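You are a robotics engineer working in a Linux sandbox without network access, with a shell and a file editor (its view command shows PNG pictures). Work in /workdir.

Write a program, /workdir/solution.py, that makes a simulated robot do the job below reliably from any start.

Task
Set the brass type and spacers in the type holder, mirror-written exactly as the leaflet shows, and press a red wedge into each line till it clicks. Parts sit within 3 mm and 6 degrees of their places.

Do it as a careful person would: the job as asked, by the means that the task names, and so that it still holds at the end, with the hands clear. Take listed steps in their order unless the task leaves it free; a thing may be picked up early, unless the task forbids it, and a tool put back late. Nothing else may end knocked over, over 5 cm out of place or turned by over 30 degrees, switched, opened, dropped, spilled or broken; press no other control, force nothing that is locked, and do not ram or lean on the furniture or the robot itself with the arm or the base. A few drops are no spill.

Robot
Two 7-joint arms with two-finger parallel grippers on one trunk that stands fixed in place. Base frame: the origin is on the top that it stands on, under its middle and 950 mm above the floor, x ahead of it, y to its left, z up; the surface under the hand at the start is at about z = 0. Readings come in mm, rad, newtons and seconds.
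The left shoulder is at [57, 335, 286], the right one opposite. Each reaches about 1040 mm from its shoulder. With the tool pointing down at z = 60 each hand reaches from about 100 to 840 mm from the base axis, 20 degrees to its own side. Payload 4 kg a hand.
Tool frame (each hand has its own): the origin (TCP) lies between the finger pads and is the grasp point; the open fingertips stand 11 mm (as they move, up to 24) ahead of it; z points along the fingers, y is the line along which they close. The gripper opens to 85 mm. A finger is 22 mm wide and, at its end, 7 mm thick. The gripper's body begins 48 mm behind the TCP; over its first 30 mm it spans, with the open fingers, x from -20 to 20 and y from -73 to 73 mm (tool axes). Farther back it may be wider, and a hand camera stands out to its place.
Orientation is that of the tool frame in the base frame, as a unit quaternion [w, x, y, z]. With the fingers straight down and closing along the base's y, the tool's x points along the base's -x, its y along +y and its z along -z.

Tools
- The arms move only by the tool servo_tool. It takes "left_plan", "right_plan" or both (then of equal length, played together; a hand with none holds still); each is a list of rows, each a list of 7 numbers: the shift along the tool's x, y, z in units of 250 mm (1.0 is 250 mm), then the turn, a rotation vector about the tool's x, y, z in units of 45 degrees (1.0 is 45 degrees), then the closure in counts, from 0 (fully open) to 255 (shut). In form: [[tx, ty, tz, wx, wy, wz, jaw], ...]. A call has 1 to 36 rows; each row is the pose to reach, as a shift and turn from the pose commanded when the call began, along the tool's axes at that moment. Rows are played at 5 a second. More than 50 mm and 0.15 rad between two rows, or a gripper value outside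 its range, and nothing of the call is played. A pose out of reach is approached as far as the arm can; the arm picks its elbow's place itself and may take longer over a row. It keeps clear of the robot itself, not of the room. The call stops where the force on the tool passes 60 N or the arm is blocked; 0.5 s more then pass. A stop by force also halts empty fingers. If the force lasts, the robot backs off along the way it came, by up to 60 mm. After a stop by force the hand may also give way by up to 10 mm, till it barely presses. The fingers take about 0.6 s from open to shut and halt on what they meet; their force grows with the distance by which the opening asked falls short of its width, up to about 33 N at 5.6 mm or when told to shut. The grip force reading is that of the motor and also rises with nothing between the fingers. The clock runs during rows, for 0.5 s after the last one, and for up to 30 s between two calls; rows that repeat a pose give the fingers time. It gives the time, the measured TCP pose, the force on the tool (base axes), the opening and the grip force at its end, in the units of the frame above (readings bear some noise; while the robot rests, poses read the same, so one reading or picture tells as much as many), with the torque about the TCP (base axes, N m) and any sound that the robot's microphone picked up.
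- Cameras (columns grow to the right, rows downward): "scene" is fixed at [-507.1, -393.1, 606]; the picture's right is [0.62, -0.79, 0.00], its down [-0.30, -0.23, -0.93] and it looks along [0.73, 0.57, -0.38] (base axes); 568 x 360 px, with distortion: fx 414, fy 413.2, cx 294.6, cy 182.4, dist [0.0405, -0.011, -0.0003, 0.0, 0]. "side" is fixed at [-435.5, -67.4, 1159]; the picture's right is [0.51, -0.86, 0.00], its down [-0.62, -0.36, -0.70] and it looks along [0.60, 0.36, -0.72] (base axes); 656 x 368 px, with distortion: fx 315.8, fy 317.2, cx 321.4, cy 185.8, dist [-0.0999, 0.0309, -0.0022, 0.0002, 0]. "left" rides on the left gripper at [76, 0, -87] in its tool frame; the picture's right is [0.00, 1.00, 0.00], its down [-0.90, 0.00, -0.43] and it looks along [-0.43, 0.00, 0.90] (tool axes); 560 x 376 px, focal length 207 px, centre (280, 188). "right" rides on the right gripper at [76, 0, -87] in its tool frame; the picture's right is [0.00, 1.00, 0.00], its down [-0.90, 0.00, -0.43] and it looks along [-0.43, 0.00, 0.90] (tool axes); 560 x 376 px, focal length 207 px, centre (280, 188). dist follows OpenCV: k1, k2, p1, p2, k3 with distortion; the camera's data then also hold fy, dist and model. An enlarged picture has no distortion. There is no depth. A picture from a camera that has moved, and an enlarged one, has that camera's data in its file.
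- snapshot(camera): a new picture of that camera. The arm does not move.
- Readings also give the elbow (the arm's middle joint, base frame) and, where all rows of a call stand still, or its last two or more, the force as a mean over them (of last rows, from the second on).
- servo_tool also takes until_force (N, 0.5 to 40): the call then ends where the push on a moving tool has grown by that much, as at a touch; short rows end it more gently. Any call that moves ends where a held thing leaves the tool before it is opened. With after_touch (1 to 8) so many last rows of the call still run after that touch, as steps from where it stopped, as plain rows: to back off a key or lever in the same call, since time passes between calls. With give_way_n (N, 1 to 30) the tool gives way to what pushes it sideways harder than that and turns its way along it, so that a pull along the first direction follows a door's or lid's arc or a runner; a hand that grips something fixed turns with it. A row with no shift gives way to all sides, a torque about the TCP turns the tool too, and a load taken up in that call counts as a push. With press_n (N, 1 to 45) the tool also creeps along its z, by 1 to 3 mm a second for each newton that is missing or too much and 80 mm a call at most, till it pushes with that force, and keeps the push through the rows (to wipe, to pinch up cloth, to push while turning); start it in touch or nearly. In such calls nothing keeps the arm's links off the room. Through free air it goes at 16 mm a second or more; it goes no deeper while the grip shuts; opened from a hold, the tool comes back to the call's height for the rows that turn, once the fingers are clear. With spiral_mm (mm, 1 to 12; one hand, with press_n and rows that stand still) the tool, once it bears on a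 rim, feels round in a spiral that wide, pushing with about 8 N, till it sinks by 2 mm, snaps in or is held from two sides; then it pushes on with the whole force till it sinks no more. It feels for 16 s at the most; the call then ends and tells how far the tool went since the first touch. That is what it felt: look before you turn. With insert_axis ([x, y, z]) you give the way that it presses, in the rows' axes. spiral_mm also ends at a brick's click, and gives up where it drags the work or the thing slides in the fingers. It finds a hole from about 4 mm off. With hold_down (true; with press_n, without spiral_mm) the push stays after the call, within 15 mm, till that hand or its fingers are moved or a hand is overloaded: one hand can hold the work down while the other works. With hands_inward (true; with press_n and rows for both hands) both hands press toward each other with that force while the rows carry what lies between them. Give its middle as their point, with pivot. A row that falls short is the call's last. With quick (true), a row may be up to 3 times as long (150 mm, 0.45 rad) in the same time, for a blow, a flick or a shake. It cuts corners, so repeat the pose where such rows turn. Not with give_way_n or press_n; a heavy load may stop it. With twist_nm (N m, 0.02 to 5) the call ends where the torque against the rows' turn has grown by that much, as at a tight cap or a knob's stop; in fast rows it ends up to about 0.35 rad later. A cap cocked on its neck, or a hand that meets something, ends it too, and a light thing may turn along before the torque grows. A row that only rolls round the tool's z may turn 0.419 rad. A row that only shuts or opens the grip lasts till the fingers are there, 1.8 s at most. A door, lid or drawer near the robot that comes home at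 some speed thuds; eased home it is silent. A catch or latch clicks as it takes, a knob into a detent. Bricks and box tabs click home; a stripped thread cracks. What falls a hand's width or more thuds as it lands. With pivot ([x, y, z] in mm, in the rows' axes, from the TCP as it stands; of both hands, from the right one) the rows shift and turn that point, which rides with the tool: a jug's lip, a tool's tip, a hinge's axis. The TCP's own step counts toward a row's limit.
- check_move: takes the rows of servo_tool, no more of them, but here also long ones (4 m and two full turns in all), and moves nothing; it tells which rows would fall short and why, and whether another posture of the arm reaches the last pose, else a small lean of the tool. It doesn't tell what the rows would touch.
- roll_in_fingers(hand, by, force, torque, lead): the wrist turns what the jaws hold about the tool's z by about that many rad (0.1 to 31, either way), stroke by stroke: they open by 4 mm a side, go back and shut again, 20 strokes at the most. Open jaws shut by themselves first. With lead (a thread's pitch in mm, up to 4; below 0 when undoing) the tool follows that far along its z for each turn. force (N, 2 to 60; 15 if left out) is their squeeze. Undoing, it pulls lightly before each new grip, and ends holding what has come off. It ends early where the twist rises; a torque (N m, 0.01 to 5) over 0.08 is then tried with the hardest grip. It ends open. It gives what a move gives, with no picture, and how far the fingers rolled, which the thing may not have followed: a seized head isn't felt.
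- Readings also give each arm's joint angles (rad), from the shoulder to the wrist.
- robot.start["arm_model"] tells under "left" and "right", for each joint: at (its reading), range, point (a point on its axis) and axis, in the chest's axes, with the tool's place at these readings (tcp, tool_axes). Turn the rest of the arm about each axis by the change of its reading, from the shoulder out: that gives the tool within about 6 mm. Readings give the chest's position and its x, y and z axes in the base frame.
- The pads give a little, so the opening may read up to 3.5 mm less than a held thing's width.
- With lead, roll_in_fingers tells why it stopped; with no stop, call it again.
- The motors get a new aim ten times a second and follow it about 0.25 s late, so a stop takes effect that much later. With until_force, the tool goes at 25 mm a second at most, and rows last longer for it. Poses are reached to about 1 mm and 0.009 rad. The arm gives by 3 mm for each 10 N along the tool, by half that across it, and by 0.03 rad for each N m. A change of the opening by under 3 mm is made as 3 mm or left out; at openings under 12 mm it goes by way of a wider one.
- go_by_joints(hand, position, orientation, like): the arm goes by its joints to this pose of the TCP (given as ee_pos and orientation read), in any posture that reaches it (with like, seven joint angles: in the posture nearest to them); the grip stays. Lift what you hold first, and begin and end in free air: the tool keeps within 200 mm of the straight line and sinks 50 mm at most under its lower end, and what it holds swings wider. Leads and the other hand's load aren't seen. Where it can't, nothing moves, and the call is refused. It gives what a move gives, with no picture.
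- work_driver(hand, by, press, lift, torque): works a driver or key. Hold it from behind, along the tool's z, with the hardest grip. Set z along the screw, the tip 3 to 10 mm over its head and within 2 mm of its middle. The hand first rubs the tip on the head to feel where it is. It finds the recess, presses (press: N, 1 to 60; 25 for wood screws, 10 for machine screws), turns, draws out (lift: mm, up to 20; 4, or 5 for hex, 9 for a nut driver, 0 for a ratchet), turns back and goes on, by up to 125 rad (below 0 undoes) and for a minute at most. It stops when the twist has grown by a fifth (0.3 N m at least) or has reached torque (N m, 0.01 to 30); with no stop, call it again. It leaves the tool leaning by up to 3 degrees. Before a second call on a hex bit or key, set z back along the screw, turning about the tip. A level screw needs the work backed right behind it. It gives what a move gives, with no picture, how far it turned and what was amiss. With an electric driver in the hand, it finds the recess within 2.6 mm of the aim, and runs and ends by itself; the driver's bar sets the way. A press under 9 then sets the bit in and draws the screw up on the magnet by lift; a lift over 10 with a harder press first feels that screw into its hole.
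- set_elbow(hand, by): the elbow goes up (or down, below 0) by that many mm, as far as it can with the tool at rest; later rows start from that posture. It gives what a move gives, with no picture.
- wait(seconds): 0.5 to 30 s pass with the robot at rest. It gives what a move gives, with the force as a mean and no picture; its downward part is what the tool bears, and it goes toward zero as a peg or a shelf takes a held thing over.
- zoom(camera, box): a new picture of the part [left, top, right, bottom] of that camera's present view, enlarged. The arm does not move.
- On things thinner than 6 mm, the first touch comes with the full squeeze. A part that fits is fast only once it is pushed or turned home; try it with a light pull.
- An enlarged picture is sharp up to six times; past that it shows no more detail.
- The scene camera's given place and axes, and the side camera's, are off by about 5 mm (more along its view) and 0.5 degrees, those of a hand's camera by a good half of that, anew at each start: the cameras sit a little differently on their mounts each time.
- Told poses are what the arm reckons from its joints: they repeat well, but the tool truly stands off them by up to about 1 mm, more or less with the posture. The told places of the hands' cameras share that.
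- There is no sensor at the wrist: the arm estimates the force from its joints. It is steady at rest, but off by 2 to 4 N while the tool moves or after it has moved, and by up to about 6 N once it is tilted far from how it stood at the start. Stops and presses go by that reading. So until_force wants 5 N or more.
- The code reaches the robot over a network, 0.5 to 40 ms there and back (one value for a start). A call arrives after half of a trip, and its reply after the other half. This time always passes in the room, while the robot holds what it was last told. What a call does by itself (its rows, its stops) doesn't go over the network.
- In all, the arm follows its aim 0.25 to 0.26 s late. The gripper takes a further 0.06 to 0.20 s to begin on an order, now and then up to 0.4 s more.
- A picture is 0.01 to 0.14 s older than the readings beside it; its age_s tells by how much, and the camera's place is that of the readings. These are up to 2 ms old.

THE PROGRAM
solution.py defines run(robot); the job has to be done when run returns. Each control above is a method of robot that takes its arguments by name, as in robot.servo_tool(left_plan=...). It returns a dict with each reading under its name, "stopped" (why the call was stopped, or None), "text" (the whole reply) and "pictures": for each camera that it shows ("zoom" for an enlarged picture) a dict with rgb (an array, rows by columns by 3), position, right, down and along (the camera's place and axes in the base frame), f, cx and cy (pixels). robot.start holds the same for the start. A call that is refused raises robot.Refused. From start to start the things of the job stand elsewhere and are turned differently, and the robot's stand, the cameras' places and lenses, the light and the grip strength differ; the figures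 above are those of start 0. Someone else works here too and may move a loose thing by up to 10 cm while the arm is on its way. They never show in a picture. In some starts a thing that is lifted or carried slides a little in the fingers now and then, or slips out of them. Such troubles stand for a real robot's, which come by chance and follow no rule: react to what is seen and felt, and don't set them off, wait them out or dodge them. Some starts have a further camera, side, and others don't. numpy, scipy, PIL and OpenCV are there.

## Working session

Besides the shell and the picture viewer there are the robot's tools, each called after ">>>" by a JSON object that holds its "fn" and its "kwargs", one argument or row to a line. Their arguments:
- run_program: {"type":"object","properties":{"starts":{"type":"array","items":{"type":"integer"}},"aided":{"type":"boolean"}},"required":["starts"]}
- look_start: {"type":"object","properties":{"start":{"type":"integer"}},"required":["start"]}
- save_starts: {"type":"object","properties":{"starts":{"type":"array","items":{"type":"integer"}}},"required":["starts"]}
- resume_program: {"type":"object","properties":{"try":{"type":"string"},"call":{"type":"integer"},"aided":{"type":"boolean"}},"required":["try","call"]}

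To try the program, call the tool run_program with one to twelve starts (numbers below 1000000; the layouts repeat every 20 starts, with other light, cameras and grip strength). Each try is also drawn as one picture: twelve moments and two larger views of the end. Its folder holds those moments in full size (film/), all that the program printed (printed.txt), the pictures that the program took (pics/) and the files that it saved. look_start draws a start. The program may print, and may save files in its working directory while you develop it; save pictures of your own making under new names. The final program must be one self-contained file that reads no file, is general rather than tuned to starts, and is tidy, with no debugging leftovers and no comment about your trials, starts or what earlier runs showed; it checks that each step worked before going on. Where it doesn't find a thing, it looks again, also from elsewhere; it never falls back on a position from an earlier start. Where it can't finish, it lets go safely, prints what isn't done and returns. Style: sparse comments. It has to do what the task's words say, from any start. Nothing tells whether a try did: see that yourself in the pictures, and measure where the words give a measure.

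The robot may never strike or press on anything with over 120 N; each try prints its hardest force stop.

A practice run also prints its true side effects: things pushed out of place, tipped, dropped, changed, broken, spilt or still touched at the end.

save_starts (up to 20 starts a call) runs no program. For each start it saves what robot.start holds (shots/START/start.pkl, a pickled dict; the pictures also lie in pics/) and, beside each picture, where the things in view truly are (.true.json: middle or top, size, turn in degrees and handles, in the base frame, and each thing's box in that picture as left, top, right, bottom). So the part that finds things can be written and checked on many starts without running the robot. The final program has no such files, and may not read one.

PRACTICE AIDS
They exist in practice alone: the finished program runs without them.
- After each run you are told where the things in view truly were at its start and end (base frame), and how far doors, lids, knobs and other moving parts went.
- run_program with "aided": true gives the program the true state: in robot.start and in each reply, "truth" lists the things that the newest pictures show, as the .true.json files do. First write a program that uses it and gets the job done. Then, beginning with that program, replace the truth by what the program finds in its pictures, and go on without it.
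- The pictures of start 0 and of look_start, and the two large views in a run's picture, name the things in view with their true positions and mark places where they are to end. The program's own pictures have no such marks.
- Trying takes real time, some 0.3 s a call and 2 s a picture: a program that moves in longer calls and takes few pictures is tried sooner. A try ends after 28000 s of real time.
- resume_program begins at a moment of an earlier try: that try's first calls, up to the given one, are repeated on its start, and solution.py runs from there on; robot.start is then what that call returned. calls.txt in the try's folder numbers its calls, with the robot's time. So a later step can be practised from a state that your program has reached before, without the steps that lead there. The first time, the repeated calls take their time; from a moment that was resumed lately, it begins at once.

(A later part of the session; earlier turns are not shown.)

```bash
cd /workdir && cat dev/p4.py
```

```text
# ---------------------------------------------------------------- planning

FLIP = np.diag([1.0, -1.0, -1.0])


class Grip:
    """A hand pose in a piece's frame; the fingers close along the y of the axes and come from their z."""

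    def __init__(self, shape, axes, corner, depth, tilt, cost=0.0, spare=8.0):
        half, lean = np.abs(axes.T) @ shape.half, FLIP @ about(EY, tilt)
        lowest = [corner, 0, half[2] - depth]
        hand = Pose(lowest - 11 * lean[:, 0] * (1 if tilt <= 0 else -1), lean)
        face = hand.inv()(grid(*[np.linspace(-0.95, 0.95, 20)] * 2).reshape(-1, 3)[:, [0, 2, 1]] * half)
        pad = (np.abs(face[:, 0]) < 11) & (face[:, 2] < 0)
        self.area = 4 * half[0] * half[2] * pad.mean()
        off_middle = abs(hand(face[pad])[:, 0].mean()) if pad.any() else 0
        self.hand, self.width = Pose(R=axes) * hand, np.ptp(shape.corners @ axes[:, 1])
        self.gap, self.tilt = self.width + spare, tilt
        self.cost = cost + 400 / (min(self.area, 170) + 1) + 0.03 * depth + 0.3 * off_middle + 0.12 * abs(tilt) + 8 - spare


def setting_grips(shape):
    """Grips that leave the side toward the line's last piece free."""
    for tilt in (0, -8, -15, 10, -22, -29):
        for depth in (9.5, 8, 6.5):
            edge = min(11, shape.half[0] - 1.2 - (depth + 1) * np.tan(np.radians(max(0, -tilt))))
            for spare in (8, 5):
                yield Grip(shape, np.eye(3), edge - (tilt > 0) * 22 * np.cos(np.radians(tilt)), depth, tilt, spare=spare)


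def free_grips(shape, axes, tilts, cost=0.0):
    x, _, z = np.abs(axes.T) @ shape.half
    for tilt in tilts:
        side = 1 if tilt <= 0 else -1
        for corner in np.arange(x - 4, 24, 4) if abs(tilt) < 25 else x - np.arange(0, 9, 2):
            for depth in 2 * z - np.arange(2, 2 * z - 4, 2.5):
                for spare in (9, 5):
                    grip = Grip(shape, axes, side * corner, depth, tilt, cost + 6 * abs(axes[2, 1]), spare)
                    if grip.area > 35:
                        yield grip


def axes_for(up):
    return [Q for Q in QUARTER_TURNS if Q[:, 2] @ up > 0.9]


def turning_grips(shape, up):
    """Grips that can bring a lying piece a quarter turn nearer to standing, each with the new up."""
    for axes in axes_for(up):
        for side, tilts in ((1, (-35, -40)), (-1, (50, 55))):
            new_up = side * axes[:, 0]
            if new_up[2] > 0.9 or up[2] < -0.9 and abs(new_up[0]) > 0.9:
                yield from ((grip, new_up) for grip in free_grips(shape, axes, tilts))


def distances(hand, gap, points, load=()):
    boxes = [*hand_boxes(gap), *load]
    centres, halves = np.array([pose.p for pose, _ in boxes]), np.array([half for _, half in boxes])
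    margin = np.where(centres[:, 2] < -24, 3.0, 0.0)
    local = hand.inv()(points)
    local = local[(np.abs(local[:, :2]) < [125, 100]).all(1)]
    lowest = (hand(centres)[:, 2] - halves @ np.abs(hand.R[2]) - 2 * margin).min()
    return ((np.abs(local[:, None] - centres) - halves).max(2) - margin).min(1), lowest


class Scene:
    """What is known to stand on the table, and the moves that it leaves room for."""

    STAGES = (125, 15), (125, -30), (125, 55), (95, -5), (150, -5), (95, 40), (150, 35), (160, -40), (90, -45)

    def __init__(self, arm):
        self.arm, self.holder, self.anchor, self.loose = arm, None, None, []
        self.clutter, self.tall = np.zeros((2, 0, 3))

    def note_clutter(self, points, ways, covered):
        """Keeps the edge points of the tray, the stamps and whatever else is no known piece."""
        keep = outside(points, [p.box for p in self.loose if p.clear or p.sure], 2.5) & (points[:, 2] > 9)
        keep &= outside(points, [self.holder.box], [10, 5, 70]) & covered(points)
        low, raised = points[keep & (points[:, 2] < 17)], keep & (points[:, 2] > 17)
        high = points[raised][corners_in(points[raised], ways[raised]) > 3]
        high = high[outside(high, [p.box for p in self.loose if p.clear or p.sure], 10)]
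        high = high[cKDTree(high).query_ball_point(high, 16, return_length=True) > 25]
        tall, clutter = high[high[:, 2] > 42] + 12 * EZ, np.vstack([low * [1, 1, 0] + 12 * EZ, high])
        self.tall, self.clutter = (np.unique(np.round(np.vstack([old[~covered(old)], new]) / 2) * 2, axis=0)
                                   for old, new in ((self.tall, tall), (self.clutter, clutter)))

    def forget_clutter(self, piece):
        """Drops the points that turn out to be a piece's own."""
        self.clutter = self.clutter[outside(self.clutter, [piece.box], np.where(self.clutter[:, 2:] > 13, 8, 1.5))]
        self.tall = self.tall[outside(self.tall - 12 * EZ, [piece.box], 8)]

    def solids(self, without=None):
        things = [self.holder, *(p for p in self.loose if p is not without)]
        return np.vstack([self.tall] + [thing.pose(thing.shape.skin) for thing in things])

    def among_tall_things(self, hand):
        """Whether the wrist or the camera leaves the open space over the holder and the tray."""
        spots = hand([[0, 0, -130], [0, 0, -380], [60, 0, -130]]) - [*self.anchor, 0]
        low, high = np.minimum(spots[:, 2], 300), spots[:, 2] > 330
        inside = (np.abs(spots[:, 0]) < 175 + 0.1 * low) & (spots[:, 1] < 65 + 0.2 * low) & (spots[:, 1] > -400 - 0.3 * low)
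        return not (inside | high).all()

    def risk(self, pose, grip, solids, floor=0.0):
        """The cost of having the open hand round a piece at this pose."""
        hand = pose * grip.hand
        strain = max(self.arm.strain(hand), self.arm.strain(hand.moved(45 * EZ)))
        if strain == np.inf:
            return np.inf
        gaps, lowest = distances(hand, grip.gap, solids)
        room = gaps.min(initial=9)
        if room < 0.3 or lowest < floor + 1.2:
            return np.inf
        return (strain + 3 * max(0, 3 - room) + max(0, floor + 4 - lowest) + 40 * self.among_tall_things(hand)
                + 1.5 * (distances(hand, grip.gap, self.clutter)[0] < 1).sum())

    def slot(self, shape, line):
        return self.holder.pose * self.holder.shape.slot(shape, line)

    def seated(self, piece, line):
        """Whether the piece stands the right way round in the line's next place."""
        off = self.slot(piece.shape, line).inv() * piece.pose
        x, y, z = off.p
        return (min(angle_of(off.R @ twin) for twin in piece.shape.twins) < 6 and -5 < x < 3 and abs(y) < 1.5
                and -2.5 < z < (7 if piece.name == "wedge" else 1.5))

    def usable(self, shape, line):
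        """The grips that the arm can take at the slot; if possible away from the tall things, and not steep."""
        slot = self.slot(shape, line)
        ranks = {grip: (self.among_tall_things(slot * grip.hand), max(15, abs(grip.tilt)))
                 for grip in setting_grips(shape) if self.arm.reaches(slot * grip.hand, 3)}
        return [grip for grip, rank in ranks.items() if rank == min(ranks.values())]

    def free_spots(self, solids):
        things = np.vstack([solids, self.clutter])[:, :2]
        room = [np.linalg.norm(things - spot, axis=1).min() for spot in self.anchor + self.STAGES]
        return [self.anchor + self.STAGES[k] for k in sorted(range(len(room)), key=lambda k: -min(room[k], 30))]

    def stages(self, shape, up, usable, solids):
        """Free places on the table for a piece with this side up, each with the cost of going on from there."""
        axes = axes_for(up)[0]
        onward = usable if up[2] > 0.9 else [grip for grip, _ in turning_grips(shape, up)]
        nominal = Pose([0, 0, np.abs(up) @ shape.half + RELIEF * (up[2] < -0.9 and bool(shape.glyph))], axes.T)
        onward = sorted((g for g in onward if distances(nominal * g.hand, g.gap, solids[:0])[1] > 1.5), key=lambda g: g.cost)[:2]
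        found = []
        for k, spot in enumerate(self.free_spots(solids)[:3]):
            for yaw in range(0, 360, 15):
                pose = Pose([*spot, 0], about(EZ, yaw)) * nominal
                found.append((k + min((self.risk(pose, grip, solids) for grip in onward), default=np.inf), pose))
        return sorted((f for f in found if f[0] < np.inf), key=lambda f: f[0])

    def plan(self, piece, line, moves=0, aside=False):
        """The next move for a piece, after so many: its pose, a grip, and a place on the table or None for its slot."""
        shape, solids = piece.shape, self.solids(piece)
        usable = self.usable(shape, line)
        options = []
        for twin in shape.twins:
            pose = piece.pose * Pose(R=twin)
            up = pose.R.T @ squared(pose.R)[:, 2]
            if up[2] < 0.9:
                options += [(25 + grip.cost + 50 * (up[2] < -0.9), pose, grip, new_up) for grip, new_up in turning_grips(shape, up)]
            elif not aside:
                options += [(grip.cost, pose, grip, None) for grip in usable]
            if twin is shape.twins[0]:
                detour = 45 + 15 * (up[2] < 0.9) + 50 * (up[2] < -0.9) + 15 * moves
                options += [(detour + grip.cost, pose, grip, up) for axes in axes_for(up)
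                            for grip in free_grips(shape, axes, (0, -15, 15, -28, 28))]
        stages, best = {}, (np.inf, None, None, None)
        for cost, pose, grip, up in sorted(options, key=lambda option: option[0]):
            if cost >= best[0]:
                break
            cost += self.risk(pose, grip, solids, max(0.0, piece.bottom))
            if cost < best[0] and up is None:
                best = cost, pose, grip, None
            elif cost < best[0]:
                key = tuple(np.round(up))
                if key not in stages:
                    stages[key] = self.stages(shape, np.round(up), usable, solids)
                for onward, goal in stages[key]:
                    if cost + onward >= best[0]:
                        break
                    total = cost + onward + self.risk(goal, grip, solids)
                    if total < best[0]:
                        best = total, pose, grip, goal
        log('plan', piece.name, best[0], best[2] and (sp(best[2].hand), round(best[2].area), float(best[2].gap)), best[3] and sp(best[3]))
        return best[1:] if best[2] else None
```

```bash
cd /workdir && sed -n 1,290p dev/p5.py
```

```text
# ---------------------------------------------------------------- the job

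class GiveUp(Exception):
    pass


class Mishap(Exception):
    """A step went wrong in a way that can be put right."""


def around(centre, x, y, heights=(0, 30)):
    return np.vstack([rectangle(-x, x, -y, y, z) for z in heights]) + [centre[0], centre[1], 0]


def cube(centre, half):
    return around(centre, half, half, (centre[2] - half / 2, centre[2] + half / 2))


def plausible(piece):
    return piece.match > (0.5 if piece.shape.glyph and piece.standing else 0.38)


class Job:
    HOME_YAW, LOOK_HEIGHT, SURVEY_HEIGHT = 90.0, 105.0, 165.0
    TILES = (-70, -165), (-70, -325), (115, -325), (115, -165), (115, -5)
    OUTER_TILES = (-70, -5), (-70, 100), (115, 100), (115, -440), (-70, -440)

    def __init__(self, robot):
        self.robot, self.arm, self.forme = robot, Arm(robot, "left"), Holder()
        self.scene, self.held = Scene(self.arm), None
        self.last_seen, self.dropped, self.pad_give = None, False, []

    # Getting about

    def clear_the_way(self):
        other = Arm(self.robot, "right")
        for arm in (other, self.arm):
            arm.move(Pose([*arm.pose.p[:2], max(arm.pose.p[2], 340)], arm.pose.R))
        other.move(hand_at([250, -470, 400], -130))

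    def rise(self, height):
        self.go(Pose([*self.arm.pose.p[:2], max(height, self.arm.pose.p[2])], self.arm.pose.R))

    def go(self, *goals, step=None, **options):
        """Moves the hand, and notices if it loses what it holds."""
        arm, start = self.arm, self.arm.pose.p
        done = arm.move(*goals, step=step or (25 if self.held else 40), **options)
        if self.held and arm.stopped:
            arm.move(rest=2)
        if self.held and arm.gap < np.ptp(self.held.corners[:, 1]) - 2.5:
            log('LOST', self.held.name, arm.gap, arm.pose.p)
            back = (start - arm.pose.p) * [1, 1, 0]
            self.held, self.dropped = None, True
            self.last_seen = arm.pose.p + unit(back) * min(60, np.linalg.norm(back))
            self.rise(75)
            raise Mishap
        return done

    def safe_height(self, goal, gap):
        """The lowest height at which the hand and its load clear everything on the way to the goal."""
        arm, scene = self.arm, self.scene
        load = [(Pose(self.held.pose.p), np.abs(self.held.pose.R) @ self.held.shape.half)] if self.held else []
        things = np.vstack([scene.solids(), scene.clutter]) if scene.holder else np.zeros((0, 3))
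        height = max(arm.pose.p[2], goal.p[2], 45)
        while True:
            ways = arm.route(goal, height)
            checks = (distances(pose, gap, things, load) for pose in arm.path(ways, 15, ways[0]))
            if all(min(gaps.min(initial=99), lowest - 20) > 8 for gaps, lowest in checks):
                return height
            height += 10

    def travel(self, goal, gap=None):
        arm = self.arm
        for attempt in range(3):
            if self.scene.holder and (attempt == 2 or arm.wrist_flipped):
                self.rise(150)
                middle = np.r_[self.scene.anchor + [40, -150], 330]
                self.go(arm.pointing_down(arm.pose, middle))
                arm.unwind(hand_at(middle, self.HOME_YAW))
                log('UNWIND', arm.joints)
            arm.raise_elbow()
            height = self.safe_height(goal, max(arm.gap, gap or 0)) + 60 * attempt
            if height > arm.pose.p[2] + 3 and gap is not None:
                self.rise(height)
            first, *between, last = arm.route(goal, height)
            rising, sinking = (2 * (height > end.p[2] + 3) for end in (arm.pose, goal))
            if self.go(*[first] * rising, *between, *[last] * sinking, goal, gap=gap, rest=2):
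                return
            log('TRAVEL failed', attempt, arm.stopped, arm.miss(goal), arm.joints)
            self.go(*arm.way_back())
        raise Mishap

    def lookout(self, p, yaw):
        """A pose near p, at its height, that the arm can take and that keeps off the tall things."""
        p, anchor = np.array(p, float), self.scene.anchor
        if p[2] < 320:
            p[:2] = np.clip(p[:2], anchor + [-170, -400], anchor + [140, 20])
        for _ in range(100):
            way = (p - self.arm.shoulder) * [1, 1, 0]
            twist = (yaw - bearing(way)) % 360
            pose = hand_at(p, yaw + np.clip(twist, 30, 330) - twist)
            if self.arm.reaches(pose, 8):
                break
            p += 5 * (unit(unit(way) - EY) if np.linalg.norm(way) < 400 else -unit(way))
        return pose

    def look(self, points, eye, height, yaw=HOME_YAW):
        """A view of the points with the camera above eye and the fingertips at this height."""
        goal = self.lookout([*(eye[:2] + 76 * about(EZ, yaw)[:2, 0]), height], yaw)
        self.travel(goal, gap=None if self.held else 85)
        view = self.arm.picture(points)
        if self.held:
            view.screens.append((self.arm.pose * self.held.pose, self.held.shape.half + 3))
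        return view

    # Finding things

    def find_holder(self):
        scene = self.scene
        looks = [(eye, 330) for eye in ([330, 110], [330, -60], [430, 250], [250, 280], [480, 0])]
        if scene.holder:
            looks.insert(0, (scene.holder.pose.p[:2] - [0, 90], 130))
        for eye, height in looks:
            middle = np.add(eye, [0, 90])
            view = self.look(around(middle, 220, 220), np.array(eye), height)
            likeness, pose = spot_holder(self.forme, view, middle, (150, 170))
            log('holder', likeness, pose.p, pose.yaw)
            if likeness > 0.6:
                scene.holder = Piece(self.forme, pose).fit([view], (4, 3, 2), play=RESTING)
                scene.anchor = pose.p[:2] if scene.anchor is None else scene.anchor
                return
        raise GiveUp("the type holder was not found")

    def track_holder(self, views):
        """Refits the holder; tells whether it was still about where it had been."""
        holder = self.scene.holder
        screens = [(holder.pose * piece.pose, piece.shape.half) for piece in self.forme.pieces]
        seen = Piece(self.forme, holder.pose).fit(views, screens=screens, play=RESTING)
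        log('channel', seen.match, Piece(self.forme, seen.pose).judge(views, screens, seen.pose.R[:, 0]).match, sp(holder.pose.inv() * seen.pose))
        found = seen.match > 0.45 and seen.judge(views, screens, across=seen.pose.R[:, 0]).match > 0.35
        if found:
            holder.pose = seen.pose
        return found

    def calibrate_camera(self):
        holder, views = self.scene.holder, []
        for yaw, height, side in ((30, 200, 50), (120, 200, -50), (210, 200, 50), (290, 200, -40),
                                  (270, 90, 0), (180, 90, 0), (90, 90, 0), (20, 90, 0)):
            eye = holder.pose.p - 25 * EY + about(EZ, yaw) @ [-55, side, 0]
            views.append(self.look(holder.pose(rectangle(-100, 100, -48, 48, Holder.TOP)), eye, height, yaw))
        mount = calibrate(views, holder)
        log('mount', sp(mount), 'holder', sp(holder.pose), 'match', holder.match, [round(Piece(self.forme, holder.pose).judge([v]).match, 2) for v in views])
        if min(holder.judge([view]).match for view in views) < 0.35:
            return False
        rib = holder.pose(grid(np.arange(-70, 70, 2), np.arange(-8, 9), Holder.TOP))
        self.arm.mount, self.arm.balance = mount, 125 / np.mean([view.sample(view.rgb, rib) for view in views[:4]], (0, 1, 2))
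        return True

    def scan(self, centre, half, height, spread, top):
        """Four views of a patch from its own corners."""
        R, x = about(EZ, self.HOME_YAW), self.scene.anchor[0]
        middle = np.array([np.clip(centre[0], x - 170 + spread, x + 140 - spread), centre[1], 0])
        near = half[1] - 0.27 * (height + 85)
        return [self.look(around(centre, *half, (0, top - 7)), middle + R @ [-near - back * spread, side * spread, 0], height)
                for back, side in ((0, -0.8), (1.2, -1), (1.4, 0.8), (0.2, 1))]

    def top_near(self, spot, reach):
        """The greatest height at which a loose piece's top can be near the spot."""
        return 37 if outside(np.array([[*spot[:2], 0]]), [self.scene.holder.box], reach)[0] else 66

    def take_stock(self, views, centre, half, covered, hints, top):
        """Notes afresh the pieces on a patch of the table."""
        scene = self.scene
        beyond = [piece for piece in scene.loose if not covered(piece.pose.p)]
        fixed = [scene.holder] + [p for p in beyond if p.sure and (np.abs(p.pose.p[:2] - centre) < half + 40).all()]
        known = []
        for piece in scene.loose:
            seeing = [view for view in views if view.sees(piece.pose.p)]
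            if piece.sure and piece not in beyond:
                again = Piece(piece.shape, piece.pose).fit(seeing, (1.8, 1.2, 0.8, 0.6), scene.holder.boxes)
                if again.match > 0.38 and angle_of(again.pose.R @ piece.pose.R.T) < 8:
                    again.pose.R, again.sure = piece.pose.R, True
                    known.append(again)
        found, cloud = find_pieces(views, centre, half, fixed, known, hints, top)
        scene.loose = [piece for piece in found if covered(piece.pose.p)]
        scene.loose += [p for p in beyond if all(overlap(p.box, other.box) < 2 for other in scene.loose)]
        scene.loose += [p for p in found if not covered(p.pose.p) and all(overlap(p.box, other.box) < 2 for other in scene.loose)]
        return [piece for piece in found if piece in scene.loose and not piece.sure], cloud

    def survey(self, tiles, anywhere=False):
        """Looks over tiles of the table; anywhere takes in the top of the holder too."""
        scene, half = self.scene, np.array([112, 90])
        tiles = scene.anchor + tiles
        top = max(self.top_near(tile, 90) for tile in tiles) if anywhere else 37
        views = [view for tile in tiles for view in self.scan(tile, half, self.SURVEY_HEIGHT, 70, top)]
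        keep('survey%04d' % _count[0], dict(views=pack(views), anchor=scene.anchor, holder=(scene.holder.pose.p, scene.holder.pose.R), tiles=tiles, top=top, state=snapshot(self)))
        if top > 37:
            self.check_line_ends()

        def covered(points):
            return (np.abs(points[..., None, :2] - tiles) < half - 10).all(-1).any(-1)

        centre, reach = (tiles.max(0) + tiles.min(0)) / 2, np.ptp(tiles, axis=0) / 2 + half
        found, (points, ways) = self.take_stock(views, centre, reach, covered, (), top)
        for piece in found:
            piece.sure = piece.standing and piece.score > 70 and covered(piece.pose.p)
            log('  found', show(piece))
        scene.note_clutter(points, ways, covered)

    def examine(self, spot):
        """Looks closely at a spot and notes afresh what lies there."""
        scene, half, top = self.scene, np.array([30, 30]), self.top_near(spot, 15)
        views = self.scan(spot, (34, 28), self.LOOK_HEIGHT + top - 37, 65, top)
        keep('near%04d' % _count[0], dict(views=pack(views), spot=spot, top=top, state=snapshot(self)))

        def covered(point):
            return np.linalg.norm(point[:2] - spot[:2]) < 18

        scene.loose = [piece for piece in scene.loose if np.linalg.norm(piece.pose.p[:2] - spot[:2]) > 8]
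        for piece in self.take_stock(views, spot[:2], half, covered, [spot], top)[0]:
            scene.loose.remove(piece)
            if covered(piece.pose.p) and piece.shape.glyph and abs(piece.pose.R[2, 2]) < 0.72 and piece.score > 22:
                log('  first', show(piece))
                facing = unit(piece.pose.R[:, 2] * [1, 1, 0])
                side_view = self.look(cube(piece.pose.p, 25), piece.pose.p + 160 * facing, 90, bearing(-facing))
                screens = scene.holder.boxes + [other.box for other in scene.loose if other.sure]
                piece = identify(piece.fit([*piece.views, side_view], (1.0, 0.6), screens), [*piece.views, side_view], screens)
            piece.sure = covered(piece.pose.p) and piece.score > (14 if piece.shape.colour == "grey" else 22)
            log('  examined', show(piece), piece.sure)
            if piece.sure:
                scene.forget_clutter(piece)
            if piece.sure or not covered(piece.pose.p) and piece.score > 22:
                scene.loose.append(piece)

    def stand_in_for(self, name):
        """A lying letter of about this width that was taken for one of which there are too many."""
        counts, shape = Counter(piece.name for piece in self.scene.loose + self.forme.pieces if piece.sure), SHAPES[name]
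        for piece in sorted(self.scene.loose, key=lambda p: not self.just_handled(p)):
            if (piece.sure and shape.glyph and piece.shape.glyph and not piece.standing
                    and counts[piece.name] > STOCK[piece.name] and abs(piece.shape.half[0] - shape.half[0]) < 1.3):
                piece.shape = shape
                return piece

    def just_handled(self, piece):
        return self.last_seen is not None and np.linalg.norm(piece.pose.p[:2] - self.last_seen[:2]) < 28

    def find(self, name):
        """A piece of this name whose pose is known; looks ever farther afield for it."""
        scene, searches = self.scene, [self.TILES, self.OUTER_TILES, self.TILES]
        if self.last_seen is not None:
            searches.insert(0, [self.last_seen[:2] - scene.anchor])
        if self.dropped:
            self.dropped = False
            self.survey(searches.pop(0), anywhere=True)
        for _ in range(60):
            named = sorted((p for p in scene.loose if p.name == name),
                           key=lambda p: (not self.just_handled(p), not p.sure, not p.upright, -p.score))
            if named and named[0].sure:
                return named[0]
            if piece := self.stand_in_for(name):
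                return piece
            unsure = sorted((p for p in scene.loose if not p.sure and (p.shape.colour == "red") == (name == "wedge")),
                            key=lambda p: (p.shape.colour != SHAPES[name].colour, -p.score))
            if named or unsure:
                self.examine((named + unsure)[0].pose.p)
            elif searches:
                self.survey(searches.pop(0), anywhere=True)
            else:
                break
        raise GiveUp(f"no {name} was found")

    def view_holder(self):
        """Two views of the whole holder, which is refitted to them."""
        for _ in range(2):
            holder = self.scene.holder
            points = holder.pose(around([0, 0], 95, 48, [30]))
            views = [self.look(points, holder.pose.p + [side, -50, 0], 110) for side in (-35, 35)]
            if self.track_holder(views):
                break
            self.find_holder()
        return views

    def still_set(self, piece, views):
        holder = self.scene.holder
        screens = [(holder.pose * pose, half) for pose, half in self.forme.boxes if pose is not piece.pose]
        seen = Piece(piece.shape, holder.pose * piece.pose).fit(views, (2, 1.2, 0.8, 0.6), screens, RESTING)
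        off = (holder.pose * piece.pose).inv() * seen.pose
        log('  still', piece.name, seen.match, sp(off))
```

```bash
cd /workdir && sed -n 290,560p dev/p5.py
```

```text
        log('  still', piece.name, seen.match, sp(off))
        return seen.match > (0.42 if piece.shape.glyph else 0.3) and np.linalg.norm(off.p) < 3 and angle_of(off.R) < 6

    def check_line_ends(self):
        """Takes pieces that were knocked out of an open line's end off the list of those set."""
        views = self.view_holder()
        for pieces in self.forme.lines:
            while pieces and pieces[-1].name != "wedge" and not self.still_set(pieces[-1], views):
                self.scene.loose.append(Piece(pieces[-1].shape, self.scene.holder.pose * pieces.pop().pose))

    # Handling pieces

    def pick(self, piece, grip):
        arm, scene = self.arm, self.scene
        hand = piece.pose * grip.hand
        up = unit(EZ - hand.R[2, 1] * hand.R[:, 1])
        clear = (piece.corners @ up).max() - hand.p @ up + 11 * abs(hand.R[:, 0] @ up)
        self.travel(hand.moved((clear + 14) * up), gap=grip.gap)
        view = arm.picture(cube(piece.pose.p, 22))
        others = scene.holder.boxes + [other.box for other in scene.loose if other is not piece and other.sure]
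        seen = Piece(piece.shape, piece.pose).fit([view], screens=others, play=RESTING)
        log('hover', show(seen), 'shift', seen.pose.p - piece.pose.p, wrap(seen.pose.yaw - piece.pose.yaw))
        piece.sure, self.last_seen = False, piece.pose.p
        if not plausible(seen):
            raise Mishap
        hand = seen.pose * grip.hand
        self.go(hand.moved((clear + 4) * up))
        self.go(hand, until_force=8)
        miss = hand.inv()(arm.pose.p)
        if np.linalg.norm(miss) < 3:
            self.go(gap=0)
        excess = arm.gap - grip.width - np.median(self.pad_give or [0])
        log('closed', arm.gap, grip.width, excess, miss, arm.force)
        rolled = piece.shape.colour == "grey" and abs(grip.hand.R[0, 1]) < 0.5 and 0.6 < excess * np.sign(20.5 - grip.width) < 1.5
        if rolled or not -3.5 < excess < 1.5:
            self.go(gap=grip.gap)
            self.go(arm.aim.moved((clear + 14) * up))
            if rolled:
                piece.pose, piece.sure = seen.pose * Pose(R=about(EX, 90)), True
            raise Mishap
        if piece.shape.glyph and piece.upright and grip.width == BODY:
            self.pad_give.append(arm.gap - BODY)
        self.held = Piece(piece.shape, (grip.hand * Pose(miss * [1, 0, 1])).inv())
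        scene.loose.remove(piece)
        self.go(arm.aim.moved((clear + 14) * up))

    def check_hold(self, points=()):
        """A view of the held piece, which also tells where it sits in the fingers now."""
        arm = self.arm
        expected = arm.pose * self.held.pose
        view = arm.picture(np.vstack([cube(expected.p, 22), *points]))
        slides = [(x, z, turn) for x in (0, -4, 4) for z in (0, 4, 8) for turn in (0, -12, 12, -26, 26)]
        fits = []
        for x, z, turn in slides:
            guess = expected.moved(arm.pose.R @ [x, 0, z], np.radians(turn) * arm.pose.R[:, 1])
            fits.append(Piece(self.held.shape, guess).fit([view], play=PINCHED, axes=arm.pose.R))
            if fits[0].match > 0.68:
                break
        seen = max((fit for fit in fits if fit.match > fits[0].match + 0.1), key=lambda fit: fit.score, default=fits[0])
        slide, ray = seen.pose.p - expected.p, unit(expected.p - view.pose.p)
        log('hold', seen.match, fits[0].match, sp(expected.inv() * seen.pose), 'across', np.linalg.norm(np.cross(slide, ray)), 'gap', arm.gap)
        if np.linalg.norm(np.cross(slide, ray)) < 1.2 and abs(slide @ ray) < 3:
            seen.pose = seen.pose.moved(-(slide @ ray) * ray)
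        if seen.match > 0.4:
            self.held.pose = arm.pose.inv() * seen.pose
        view.screens.append(seen.box)
        return view

    def release(self):
        arm = self.arm
        piece, self.held = Piece(self.held.shape, arm.pose * self.held.pose), None
        self.go(gap=np.ptp(piece.corners @ arm.pose.R[:, 1]) + 7)
        self.go(arm.aim.moved(30 * EZ), rest=1)
        self.last_seen = piece.pose.p
        return piece

    def put_down(self, goal):
        """Stands the held piece on the table; it has to be looked at again before it is trusted."""
        self.travel(goal.moved(14 * EZ) * self.held.pose.inv())
        self.check_hold()
        hand = goal * self.held.pose.inv()
        if not self.arm.reaches(hand):
            hand = Pose(goal.p, self.arm.pose.R) * Pose(-self.held.pose.p)
        lowest = min((hand * self.held.pose)(self.held.shape.corners)[:, 2].min(), distances(hand, self.arm.gap, np.zeros((0, 3)))[1])
        hand = hand.moved(-lowest * EZ)
        self.go(hand.moved(7 * EZ))
        self.go(hand.moved(-0.3 * EZ), until_force=6, step=2)
        log('put', self.arm.pose.p - hand.p, self.arm.force)
        self.scene.loose.append(self.release())

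    def put_aside(self):
        scene = self.scene
        now = self.arm.pose * self.held.pose
        flat = squared(now.R)
        level = spin(np.arccos(min(1, flat[2, 2])) * unit(np.cross(flat[:, 2], EZ))) @ now.R
        self.put_down(Pose([*scene.free_spots(scene.solids())[0], np.abs(level[2]) @ self.held.shape.half], level))

    def beside(self, slot):
        return self.scene.holder.pose(around([slot.p[0], slot.p[1] / 3], 45, 40, [Holder.TOP]))

    def fit_to_set(self):
        """Whether the held piece sits in the fingers so that they stay off the rim and the piece before."""
        shape, hand = self.held.shape, self.held.pose.inv()
        tips = hand([[11, 0, 0], [-11, 0, 0]])
        return (tips[:, 2].min() + shape.half[2] > Holder.TOP - Holder.FLOOR + 0.5 and tips[:, 0].max() < shape.half[0] + 2
                and tips[:, 2].min() < shape.half[2] - 2 and -hand.R[2, 2] > 0.83)

    def line_up(self, slot, shift):
        """Brings the held piece to a place above its slot, by sight."""
        def goal():
            return self.scene.holder.pose * slot.moved(shift) * self.held.pose.inv()

        for _ in range(5):
            if not (self.fit_to_set() and self.arm.reaches(goal())):
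                break
            self.travel(goal())
            if not self.track_holder([self.check_hold([self.beside(slot)])]):
                self.find_holder()
            elif self.arm.miss(goal()) < 4 and self.fit_to_set():
                return
        raise Mishap

    def insert(self, line):
        arm, scene, shape = self.arm, self.scene, self.held.shape
        slot, wedge = self.forme.slot(shape, line), shape.name == "wedge"
        back = 0 if wedge else 4

        def hand(x, y, z):
            return scene.holder.pose * slot.moved([x, y, z]) * self.held.pose.inv()

        for side in (0, 0.7, -0.7, 1.4, -1.4):
            self.line_up(slot, [-back, 0, 28])
            self.go(hand(-back, side, 25))
            self.go(hand(-back, side, 0.2), until_force=7, step=5)
            height = (arm.pose.p - hand(0, 0, 0).p)[2]
            log('lowered', hand(-back, 0, 0).inv()(arm.pose.p), arm.force)
            if height < (6 if wedge else 3):
                break
            self.go(arm.aim.moved(12 * EZ))
        else:
            raise Mishap
        if not wedge:
            self.go(hand(self.forme.slack(line) + 0.5, side / 2, height + 0.2), step=2.5)
            log('slid', self.forme.slack(line), hand(0, 0, 0).inv()(arm.pose.p), arm.force)
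        piece = self.release()
        view = arm.picture(self.beside(slot))
        view.screens.append(piece.box)
        tracked = self.track_holder([view])
        view.screens.pop()
        piece.pose = scene.holder.pose * slot.moved(max(0, height) * wedge * EZ)
        piece.fit([view], screens=scene.holder.boxes, play=RESTING)
        log('SET', shape.name, piece.match, sp((scene.holder.pose * slot).inv() * piece.pose))
        piece.sure = tracked and plausible(piece) and scene.seated(piece, line)
        scene.loose.append(piece)
        if not tracked:
            self.view_holder()
        return piece

    def press_wedge(self, wedge):
        """Presses on the wedge with the shut fingers; tells whether it clicked."""
        arm = self.arm
        top = wedge.pose.p + wedge.shape.half[2] * EZ
        for lean in (0, 3, 6, 9, 12):
            away_from_shoulder = about(np.cross(EZ, top - arm.shoulder), lean)
            hand = Pose(top, away_from_shoulder @ self.scene.holder.pose.R) * Pose(-6 * EX, FLIP)
            if arm.reaches(hand, 3):
                break
        self.travel(hand.moved(14 * EZ), gap=0)
        self.go(hand.moved(-2.5 * EZ), until_force=6)
        log('touch', arm.pose.p - hand.p, arm.force)
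        for force in (18, 32, 45):
            if not arm.clicked:
                self.go(press_n=force, rest=5)
                log('press', force, arm.pose.p - hand.p, arm.force, arm.clicked)
        self.go(hand.moved(22 * EZ), rest=1)
        return arm.clicked

    def make_room(self, piece, line):
        """Moves away a neighbour that keeps the fingers from the piece."""
        def distance(other):
            return np.linalg.norm(other.pose.p - piece.pose.p)

        for other in sorted((p for p in self.scene.loose if p is not piece and distance(p) < 50), key=distance):
            if not other.sure:
                return self.examine(other.pose.p)
            if other.name not in SPARES and (plan := self.scene.plan(other, line, aside=True)):
                other.pose, grip, goal = plan
                self.pick(other, grip)
                return self.put_down(goal)
        piece.sure = False

    def advance(self, name, line, moves):
        """Takes one more step toward having this piece in the line's next place."""
        scene = self.scene
        seated = [piece for piece in scene.loose if piece.name == name and piece.sure and scene.seated(piece, line)]
        piece = seated[0] if seated else self.find(name)
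        if not scene.seated(piece, line):
            if not (plan := scene.plan(piece, line, moves)):
                return self.make_room(piece, line)
            piece.pose, grip, goal = plan
            self.arm.clicked = False
            self.pick(piece, grip)
            return self.put_down(goal) if goal else self.insert(line)
        if name == "wedge" and not self.press_wedge(piece):
            piece.sure = False
            return self.view_holder()
        scene.loose.remove(piece)
        self.forme.add(piece.shape, line, scene.holder.pose.inv()(piece.pose.p)[0])
        self.last_seen = None
        save_state(self, name)

    def set_type(self):
        self.clear_the_way()
        for _ in range(3):
            self.find_holder()
            if self.calibrate_camera():
                break
        else:
            raise GiveUp("the hand's camera could not be matched to the holder")
        self.survey(self.TILES)
        save_state(self, 'start')
        self.set_lines()

    def set_lines(self):
        steps = Counter()
        for line, names in enumerate(LINES):
            while (count := len(self.forme.lines[line])) < len(names):
                steps[line, count] += 1
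                if steps[line, count] > 14:
                    raise GiveUp(f"the {names[count]} could not be set in line {line + 1}")
                log('=====', names[count])
                try:
                    if self.held:
                        self.put_aside()
                    self.advance(names[count], line, steps[line, count] - 1)
                except Mishap:
                    log('MISHAP', _tb.format_exc().split('\n')[-4].strip()[:90])

    def faults(self):
        views = self.view_holder()
        return [f"the {piece.name} in line {line + 1} is not seen in its place"
                for line, pieces in enumerate(self.forme.lines) for piece in pieces if not self.still_set(piece, views)]

    def withdraw(self):
        """Puts down what the hand still holds and takes the hand up, clear of everything."""
        with suppress(Mishap, self.robot.Refused):
            if self.held:
                self.put_aside()
        with suppress(Mishap, self.robot.Refused):
            self.rise(140)
            if self.scene.holder and not self.held:
                self.travel(self.lookout([*(self.scene.anchor + [40, -120]), 250], self.HOME_YAW), gap=85)


def run(robot):
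    job = Job(robot)
    try:
        job.set_type()
        faults = job.faults()
    except (GiveUp, Mishap, robot.Refused) as trouble:
        faults = [str(trouble) or "the arm could not get where it had to"]
        faults += [f"line {line + 1} still lacks {' '.join(names[len(done):])}"
                   for line, (names, done) in enumerate(zip(LINES, job.forme.lines)) if len(done) < len(names)]
    job.withdraw()
    print("Not done: " + "; ".join(faults) if faults else "Both lines are set and their wedges have clicked.")
```

>>> {"fn": "run_program", "kwargs": {
  "starts": [69,74,62,64,77,59]
}}

```text
start 69: the program ran to its end; ended at 857 s after 562 calls; force stops 0; side effects: none; picture: runs/017_start69/film.png
truly, at the start (base frame, mm): type holder middle [365.0, 296.0, 13.0], turned -86.0 degrees; brass letter u middle [306.0, -65.0, 21.0], turned -50.0 degrees; brass letter r middle [359.0, -17.0, 21.0], turned 95.0 degrees; brass letter b middle [446.0, 95.0, 21.0], turned -90.0 degrees; brass letter a middle [446.0, 135.0, 21.0], turned -90.0 degrees; brass letter n middle [377.0, 184.0, 8.0], turned -5.0 degrees; brass letter i middle [362.0, -53.0, 21.0], turned 103.0 degrees; brass letter s middle [352.0, 135.0, 21.0], turned -90.0 degrees; brass letter m middle [445.0, -65.0, 21.0], turned -90.0 degrees; brass letter o middle [399.0, 55.0, 21.0], turned -90.0 degrees; wide spacer middle [422.0, 171.0, 10.0], turned 177.0 degrees; brass letter t middle [352.0, 95.0, 21.0], turned -90.0 degrees; brass letter o middle [399.0, 15.0, 21.0], turned -90.0 degrees; brass letter m middle [461.0, 171.0, 12.0], turned -113.0 degrees; brass letter o middle [400.0, -65.0, 21.0], turned -19.0 degrees; thin spacer middle [312.0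, -16.0, 19.0], turned -127.0 degrees
truly, at the end (base frame, mm): type holder middle [365.0, 296.0, 13.0], turned -86.0 degrees; brass letter u middle [393.0, 225.0, 28.0], turned -86.0 degrees; brass letter r middle [392.0, 242.0, 28.0], turned -86.0 degrees; brass letter b middle [391.0, 259.0, 28.0], turned -86.0 degrees; brass letter a middle [390.0, 277.0, 28.0], turned -86.0 degrees; brass letter n middle [389.0, 293.0, 28.0], turned 94.0 degrees; brass letter i middle [388.0, 305.0, 28.0], turned 94.0 degrees; brass letter s middle [387.0, 317.0, 28.0], turned -86.0 degrees; brass letter m middle [386.0, 335.0, 28.0], turned -86.0 degrees; brass letter o middle [340.0, 303.0, 28.0], turned -86.0 degrees; wide spacer middle [345.0, 228.0, 26.0], turned 94.0 degrees; brass letter t middle [344.0, 248.0, 28.0], turned -86.0 degrees; brass letter o middle [343.0, 265.0, 28.0], turned -86.0 degrees; brass letter m middle [342.0, 284.0, 28.0], turned -86.0 degrees; brass letter o middle [385.0, 354.0, 28.0], turned -86.0 degrees; thin spacer middle [339.0, 316.0, 26.0], turned -86.0 degrees
Both lines are set and their wedges have clicked.

start 74: the program ran to its end; ended at 781 s after 517 calls; force stops 0; side effects: none; picture: runs/017_start74/film.png
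truly, at the start (base frame, mm): type holder middle [300.0, 240.0, 13.0], turned -90.0 degrees; brass letter u middle [397.0, 131.0, 12.0], turned -55.0 degrees; brass letter r middle [353.0, -118.0, 21.0], turned -89.0 degrees; brass letter b middle [396.0, 43.0, 21.0], turned -89.0 degrees; brass letter a middle [395.0, 83.0, 21.0], turned -89.0 degrees; brass letter n middle [349.0, 42.0, 21.0], turned -89.0 degrees; brass letter i middle [398.0, -37.0, 21.0], turned -89.0 degrees; brass letter s middle [301.0, 80.0, 21.0], turned -89.0 degrees; brass letter m middle [400.0, -117.0, 21.0], turned -89.0 degrees; brass letter o middle [212.0, 92.0, 15.0], turned -82.0 degrees; wide spacer middle [258.0, -81.0, 19.0], turned 118.0 degrees; brass letter t middle [302.0, 40.0, 21.0], turned -89.0 degrees; brass letter o middle [347.0, 8.0, 21.0], turned -179.0 degrees; brass letter m middle [348.0, 82.0, 21.0], turned -89.0 degrees; brass letter o middle [352.0, -78.0, 21.0], turned -89.0 degrees; thin spacer middle [343.0, 123.0, 10.0], turned 62.0 degrees
truly, at the end (base frame, mm): type holder middle [300.0, 240.0, 13.0], turned -90.0 degrees; brass letter u middle [324.0, 168.0, 28.0], turned -90.0 degrees; brass letter r middle [324.0, 184.0, 28.0], turned -90.0 degrees; brass letter b middle [324.0, 202.0, 28.0], turned -90.0 degrees; brass letter a middle [324.0, 219.0, 28.0], turned -90.0 degrees; brass letter n middle [324.0, 235.0, 28.0], turned -90.0 degrees; brass letter i middle [324.0, 247.0, 28.0], turned -90.0 degrees; brass letter s middle [324.0, 260.0, 28.0], turned -90.0 degrees; brass letter m middle [324.0, 277.0, 28.0], turned -90.0 degrees; brass letter o middle [276.0, 210.0, 28.0], turned 90.0 degrees; wide spacer middle [276.0, 173.0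, 26.0], turned 90.0 degrees; brass letter t middle [276.0, 194.0, 28.0], turned -90.0 degrees; brass letter o middle [276.0, 248.0, 28.0], turned 90.0 degrees; brass letter m middle [276.0, 229.0, 28.0], turned -90.0 degrees; brass letter o middle [324.0, 296.0, 28.0], turned -90.0 degrees; thin spacer middle [276.0, 261.0, 26.0], turned -90.0 degrees
Both lines are set and their wedges have clicked.

start 62: the program ran to its end; ended at 1394 s after 813 calls; force stops 0; side effects: none; picture: runs/017_start62/film.png
truly, at the start (base frame, mm): type holder middle [368.0, 294.0, 13.0], turned -86.0 degrees; brass letter u middle [352.0, 55.0, 21.0], turned -90.0 degrees; brass letter r middle [398.0, -65.0, 21.0], turned -90.0 degrees; brass letter b middle [446.0, 95.0, 21.0], turned -90.0 degrees; brass letter a middle [446.0, 135.0, 21.0], turned -90.0 degrees; brass letter n middle [399.0, 95.0, 21.0], turned -90.0 degrees; brass letter i middle [310.0, -17.0, 21.0], turned -4.0 degrees; brass letter s middle [402.0, 59.0, 21.0], turned 64.0 degrees; brass letter m middle [445.0, -65.0, 21.0], turned -90.0 degrees; brass letter o middle [410.0, 134.0, 21.0], turned 12.0 degrees; wide spacer middle [351.0, -65.0, 19.0], turned -90.0 degrees; brass letter t middle [307.0, 176.0, 12.0], turned -92.0 degrees; brass letter o middle [313.0, -66.0, 21.0], turned -122.0 degrees; brass letter m middle [259.0, 161.0, 10.0], turned -45.0 degrees; brass letter o middle [398.0, -25.0, 21.0], turned -90.0 degrees; thin spacer middle [351.0, -25.0, 19.0], turned -90.0 degrees
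truly, at the end (base frame, mm): type holder middle [368.0, 294.0, 13.0], turned -86.0 degrees; brass letter u middle [397.0, 223.0, 28.0], turned -86.0 degrees; brass letter r middle [396.0, 240.0, 28.0], turned -86.0 degrees; brass letter b middle [395.0, 257.0, 28.0], turned -86.0 degrees; brass letter a middle [393.0, 274.0, 28.0], turned -86.0 degrees; brass letter n middle [392.0, 291.0, 28.0], turned -86.0 degrees; brass letter i middle [391.0, 303.0, 28.0], turned -86.0 degrees; brass letter s middle [390.0, 315.0, 28.0], turned -86.0 degrees; brass letter m middle [389.0, 333.0, 28.0], turned -86.0 degrees; brass letter o middle [388.0, 352.0, 28.0], turned -86.0 degrees; wide spacer middle [340.0, 344.0, 26.0], turned -86.0 degrees; brass letter t middle [347.0, 246.0, 28.0], turned -86.0 degrees; brass letter o middle [346.0, 262.0, 28.0], turned 94.0 degrees; brass letter m middle [344.0, 281.0, 28.0], turned -86.0 degrees; brass letter o middle [343.0, 300.0, 28.0], turned -86.0 degrees; thin spacer middle [342.0, 313.0, 26.0], turned -86.0 degrees
Both lines are set and their wedges have clicked.

start 64: the program ran to its end; ended at 1073 s after 609 calls; force stops 0; side effects: none; picture: runs/017_start64/film.png
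truly, at the start (base frame, mm): type holder middle [301.0, 95.0, 13.0], turned -86.0 degrees; brass letter u middle [300.0, -69.0, 21.0], turned 39.0 degrees; brass letter r middle [349.0, -265.0, 21.0], turned -90.0 degrees; brass letter b middle [310.0, -28.0, 12.0], turned 148.0 degrees; brass letter a middle [353.0, -140.0, 21.0], turned -137.0 degrees; brass letter n middle [349.0, -105.0, 21.0], turned -90.0 degrees; brass letter i middle [309.0, -152.0, 21.0], turned -107.0 degrees; brass letter s middle [196.0, -124.0, 11.0], turned 100.0 degrees; brass letter m middle [396.0, -265.0, 21.0], turned -90.0 degrees; brass letter o middle [206.0, -55.0, 9.0], turned 156.0 degrees; wide spacer middle [302.0, -265.0, 19.0], turned -90.0 degrees; brass letter t middle [350.0, -184.0, 21.0], turned -47.0 degrees; brass letter o middle [253.0, -25.0, 12.0], turned 90.0 degrees; brass letter m middle [349.0, -65.0, 21.0], turned -90.0 degrees; brass letter o middle [349.0, -225.0, 21.0], turned -90.0 degrees; thin spacer middle [302.0, -225.0, 19.0], turned -90.0 degrees
truly, at the end (base frame, mm): type holder middle [301.0, 95.0, 13.0], turned -86.0 degrees; brass letter u middle [330.0, 25.0, 28.0], turned -86.0 degrees; brass letter r middle [329.0, 41.0, 28.0], turned -86.0 degrees; brass letter b middle [328.0, 58.0, 28.0], turned -86.0 degrees; brass letter a middle [326.0, 76.0, 28.0], turned -86.0 degrees; brass letter n middle [325.0, 92.0, 28.0], turned -86.0 degrees; brass letter i middle [324.0, 104.0, 28.0], turned -86.0 degrees; brass letter s middle [324.0, 116.0, 28.0], turned -85.0 degrees; brass letter m middle [322.0, 134.0, 28.0], turned -85.0 degrees; brass letter o middle [276.0, 112.0, 30.0], turned -88.0 degrees; wide spacer middle [301.0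, -265.0, 19.0], turned -90.0 degrees; brass letter t middle [281.0, 47.0, 28.0], turned -86.0 degrees; brass letter o middle [279.0, 63.0, 28.0], turned 94.0 degrees; brass letter m middle [278.0, 82.0, 28.0], turned -86.0 degrees; brass letter o middle [320.0, 153.0, 28.0], turned -86.0 degrees; thin spacer middle [301.0, -225.0, 19.0], turned -90.0 degrees
Not done: the O could not be set in line 2; line 2 still lacks O thin 2 wide wedge

start 77: the program ran to its end; ended at 698 s after 473 calls; force stops 0; side effects: none; picture: runs/017_start77/film.png
truly, at the start (base frame, mm): type holder middle [355.0, 196.0, 13.0], turned -94.0 degrees; brass letter u middle [443.0, 70.0, 12.0], turned 1.0 degrees; brass letter r middle [398.0, -165.0, 21.0], turned -90.0 degrees; brass letter b middle [445.0, -5.0, 21.0], turned -90.0 degrees; brass letter a middle [445.0, 35.0, 21.0], turned -90.0 degrees; brass letter n middle [398.0, -5.0, 21.0], turned -90.0 degrees; brass letter i middle [445.0, -85.0, 21.0], turned -90.0 degrees; brass letter s middle [303.0, -164.0, 21.0], turned -2.0 degrees; brass letter m middle [445.0, -165.0, 21.0], turned -90.0 degrees; brass letter o middle [398.0, -45.0, 21.0], turned -90.0 degrees; wide spacer middle [351.0, -165.0, 19.0], turned -90.0 degrees; brass letter t middle [351.0, -5.0, 21.0], turned -90.0 degrees; brass letter o middle [263.0, -90.0, 16.0], turned -32.0 degrees; brass letter m middle [398.0, 35.0, 21.0], turned -90.0 degrees; brass letter o middle [397.0, -85.0, 21.0], turned -76.0 degrees; thin spacer middle [341.0, 71.0, 10.0], turned 56.0 degrees
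truly, at the end (base frame, mm): type holder middle [355.0, 196.0, 13.0], turned -94.0 degrees; brass letter u middle [373.0, 123.0, 28.0], turned -94.0 degrees; brass letter r middle [375.0, 139.0, 28.0], turned -94.0 degrees; brass letter b middle [376.0, 156.0, 28.0], turned -94.0 degrees; brass letter a middle [377.0, 174.0, 28.0], turned -94.0 degrees; brass letter n middle [378.0, 190.0, 28.0], turned -94.0 degrees; brass letter i middle [379.0, 202.0, 28.0], turned -94.0 degrees; brass letter s middle [380.0, 214.0, 28.0], turned -94.0 degrees; brass letter m middle [381.0, 232.0, 28.0], turned -94.0 degrees; brass letter o middle [328.0, 168.0, 28.0], turned -94.0 degrees; wide spacer middle [334.0, 250.0, 26.0], turned -95.0 degrees; brass letter t middle [327.0, 152.0, 28.0], turned -94.0 degrees; brass letter o middle [331.0, 206.0, 28.0], turned -94.0 degrees; brass letter m middle [330.0, 187.0, 28.0], turned -94.0 degrees; brass letter o middle [382.0, 251.0, 28.0], turned -94.0 degrees; thin spacer middle [332.0, 220.0, 26.0], turned 86.0 degrees
Both lines are set and their wedges have clicked.

start 59: the program ran to its end; ended at 681 s after 481 calls; force stops 0; side effects: none; picture: runs/017_start59/film.png
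truly, at the start (base frame, mm): type holder middle [300.0, 96.0, 13.0], turned -90.0 degrees; brass letter u middle [310.0, -112.0, 21.0], turned 18.0 degrees; brass letter r middle [365.0, -227.0, 21.0], turned -45.0 degrees; brass letter b middle [382.0, -20.0, 12.0], turned -40.0 degrees; brass letter a middle [408.0, -71.0, 21.0], turned -92.0 degrees; brass letter n middle [360.0, -110.0, 21.0], turned -92.0 degrees; brass letter i middle [404.0, -191.0, 21.0], turned -92.0 degrees; brass letter s middle [314.0, -68.0, 21.0], turned -92.0 degrees; brass letter m middle [299.0, -222.0, 21.0], turned -10.0 degrees; brass letter o middle [359.0, -150.0, 21.0], turned -92.0 degrees; wide spacer middle [267.0, -267.0, 19.0], turned 79.0 degrees; brass letter t middle [309.0, -27.0, 12.0], turned -85.0 degrees; brass letter o middle [357.0, -190.0, 21.0], turned -92.0 degrees; brass letter m middle [361.0, -70.0, 21.0], turned -92.0 degrees; brass letter o middle [216.0, -166.0, 12.0], turned -77.0 degrees; thin spacer middle [273.0, -118.0, 19.0], turned 73.0 degrees
truly, at the end (base frame, mm): type holder middle [300.0, 96.0, 13.0], turned -90.0 degrees; brass letter u middle [323.0, 23.0, 28.0], turned -90.0 degrees; brass letter r middle [324.0, 40.0, 28.0], turned -90.0 degrees; brass letter b middle [323.0, 57.0, 28.0], turned -90.0 degrees; brass letter a middle [323.0, 75.0, 28.0], turned -90.0 degrees; brass letter n middle [323.0, 91.0, 28.0], turned -90.0 degrees; brass letter i middle [324.0, 103.0, 28.0], turned -90.0 degrees; brass letter s middle [324.0, 115.0, 28.0], turned -90.0 degrees; brass letter m middle [275.0, 85.0, 28.0], turned -90.0 degrees; brass letter o middle [276.0, 104.0, 28.0], turned -90.0 degrees; wide spacer middle [275.0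, 29.0, 26.0], turned 90.0 degrees; brass letter t middle [275.0, 50.0, 28.0], turned -90.0 degrees; brass letter o middle [324.0, 152.0, 28.0], turned -90.0 degrees; brass letter m middle [324.0, 133.0, 28.0], turned -90.0 degrees; brass letter o middle [275.0, 66.0, 28.0], turned -90.0 degrees; thin spacer middle [276.0, 118.0, 26.0], turned 90.0 degrees
Both lines are set and their wedges have clicked.
```

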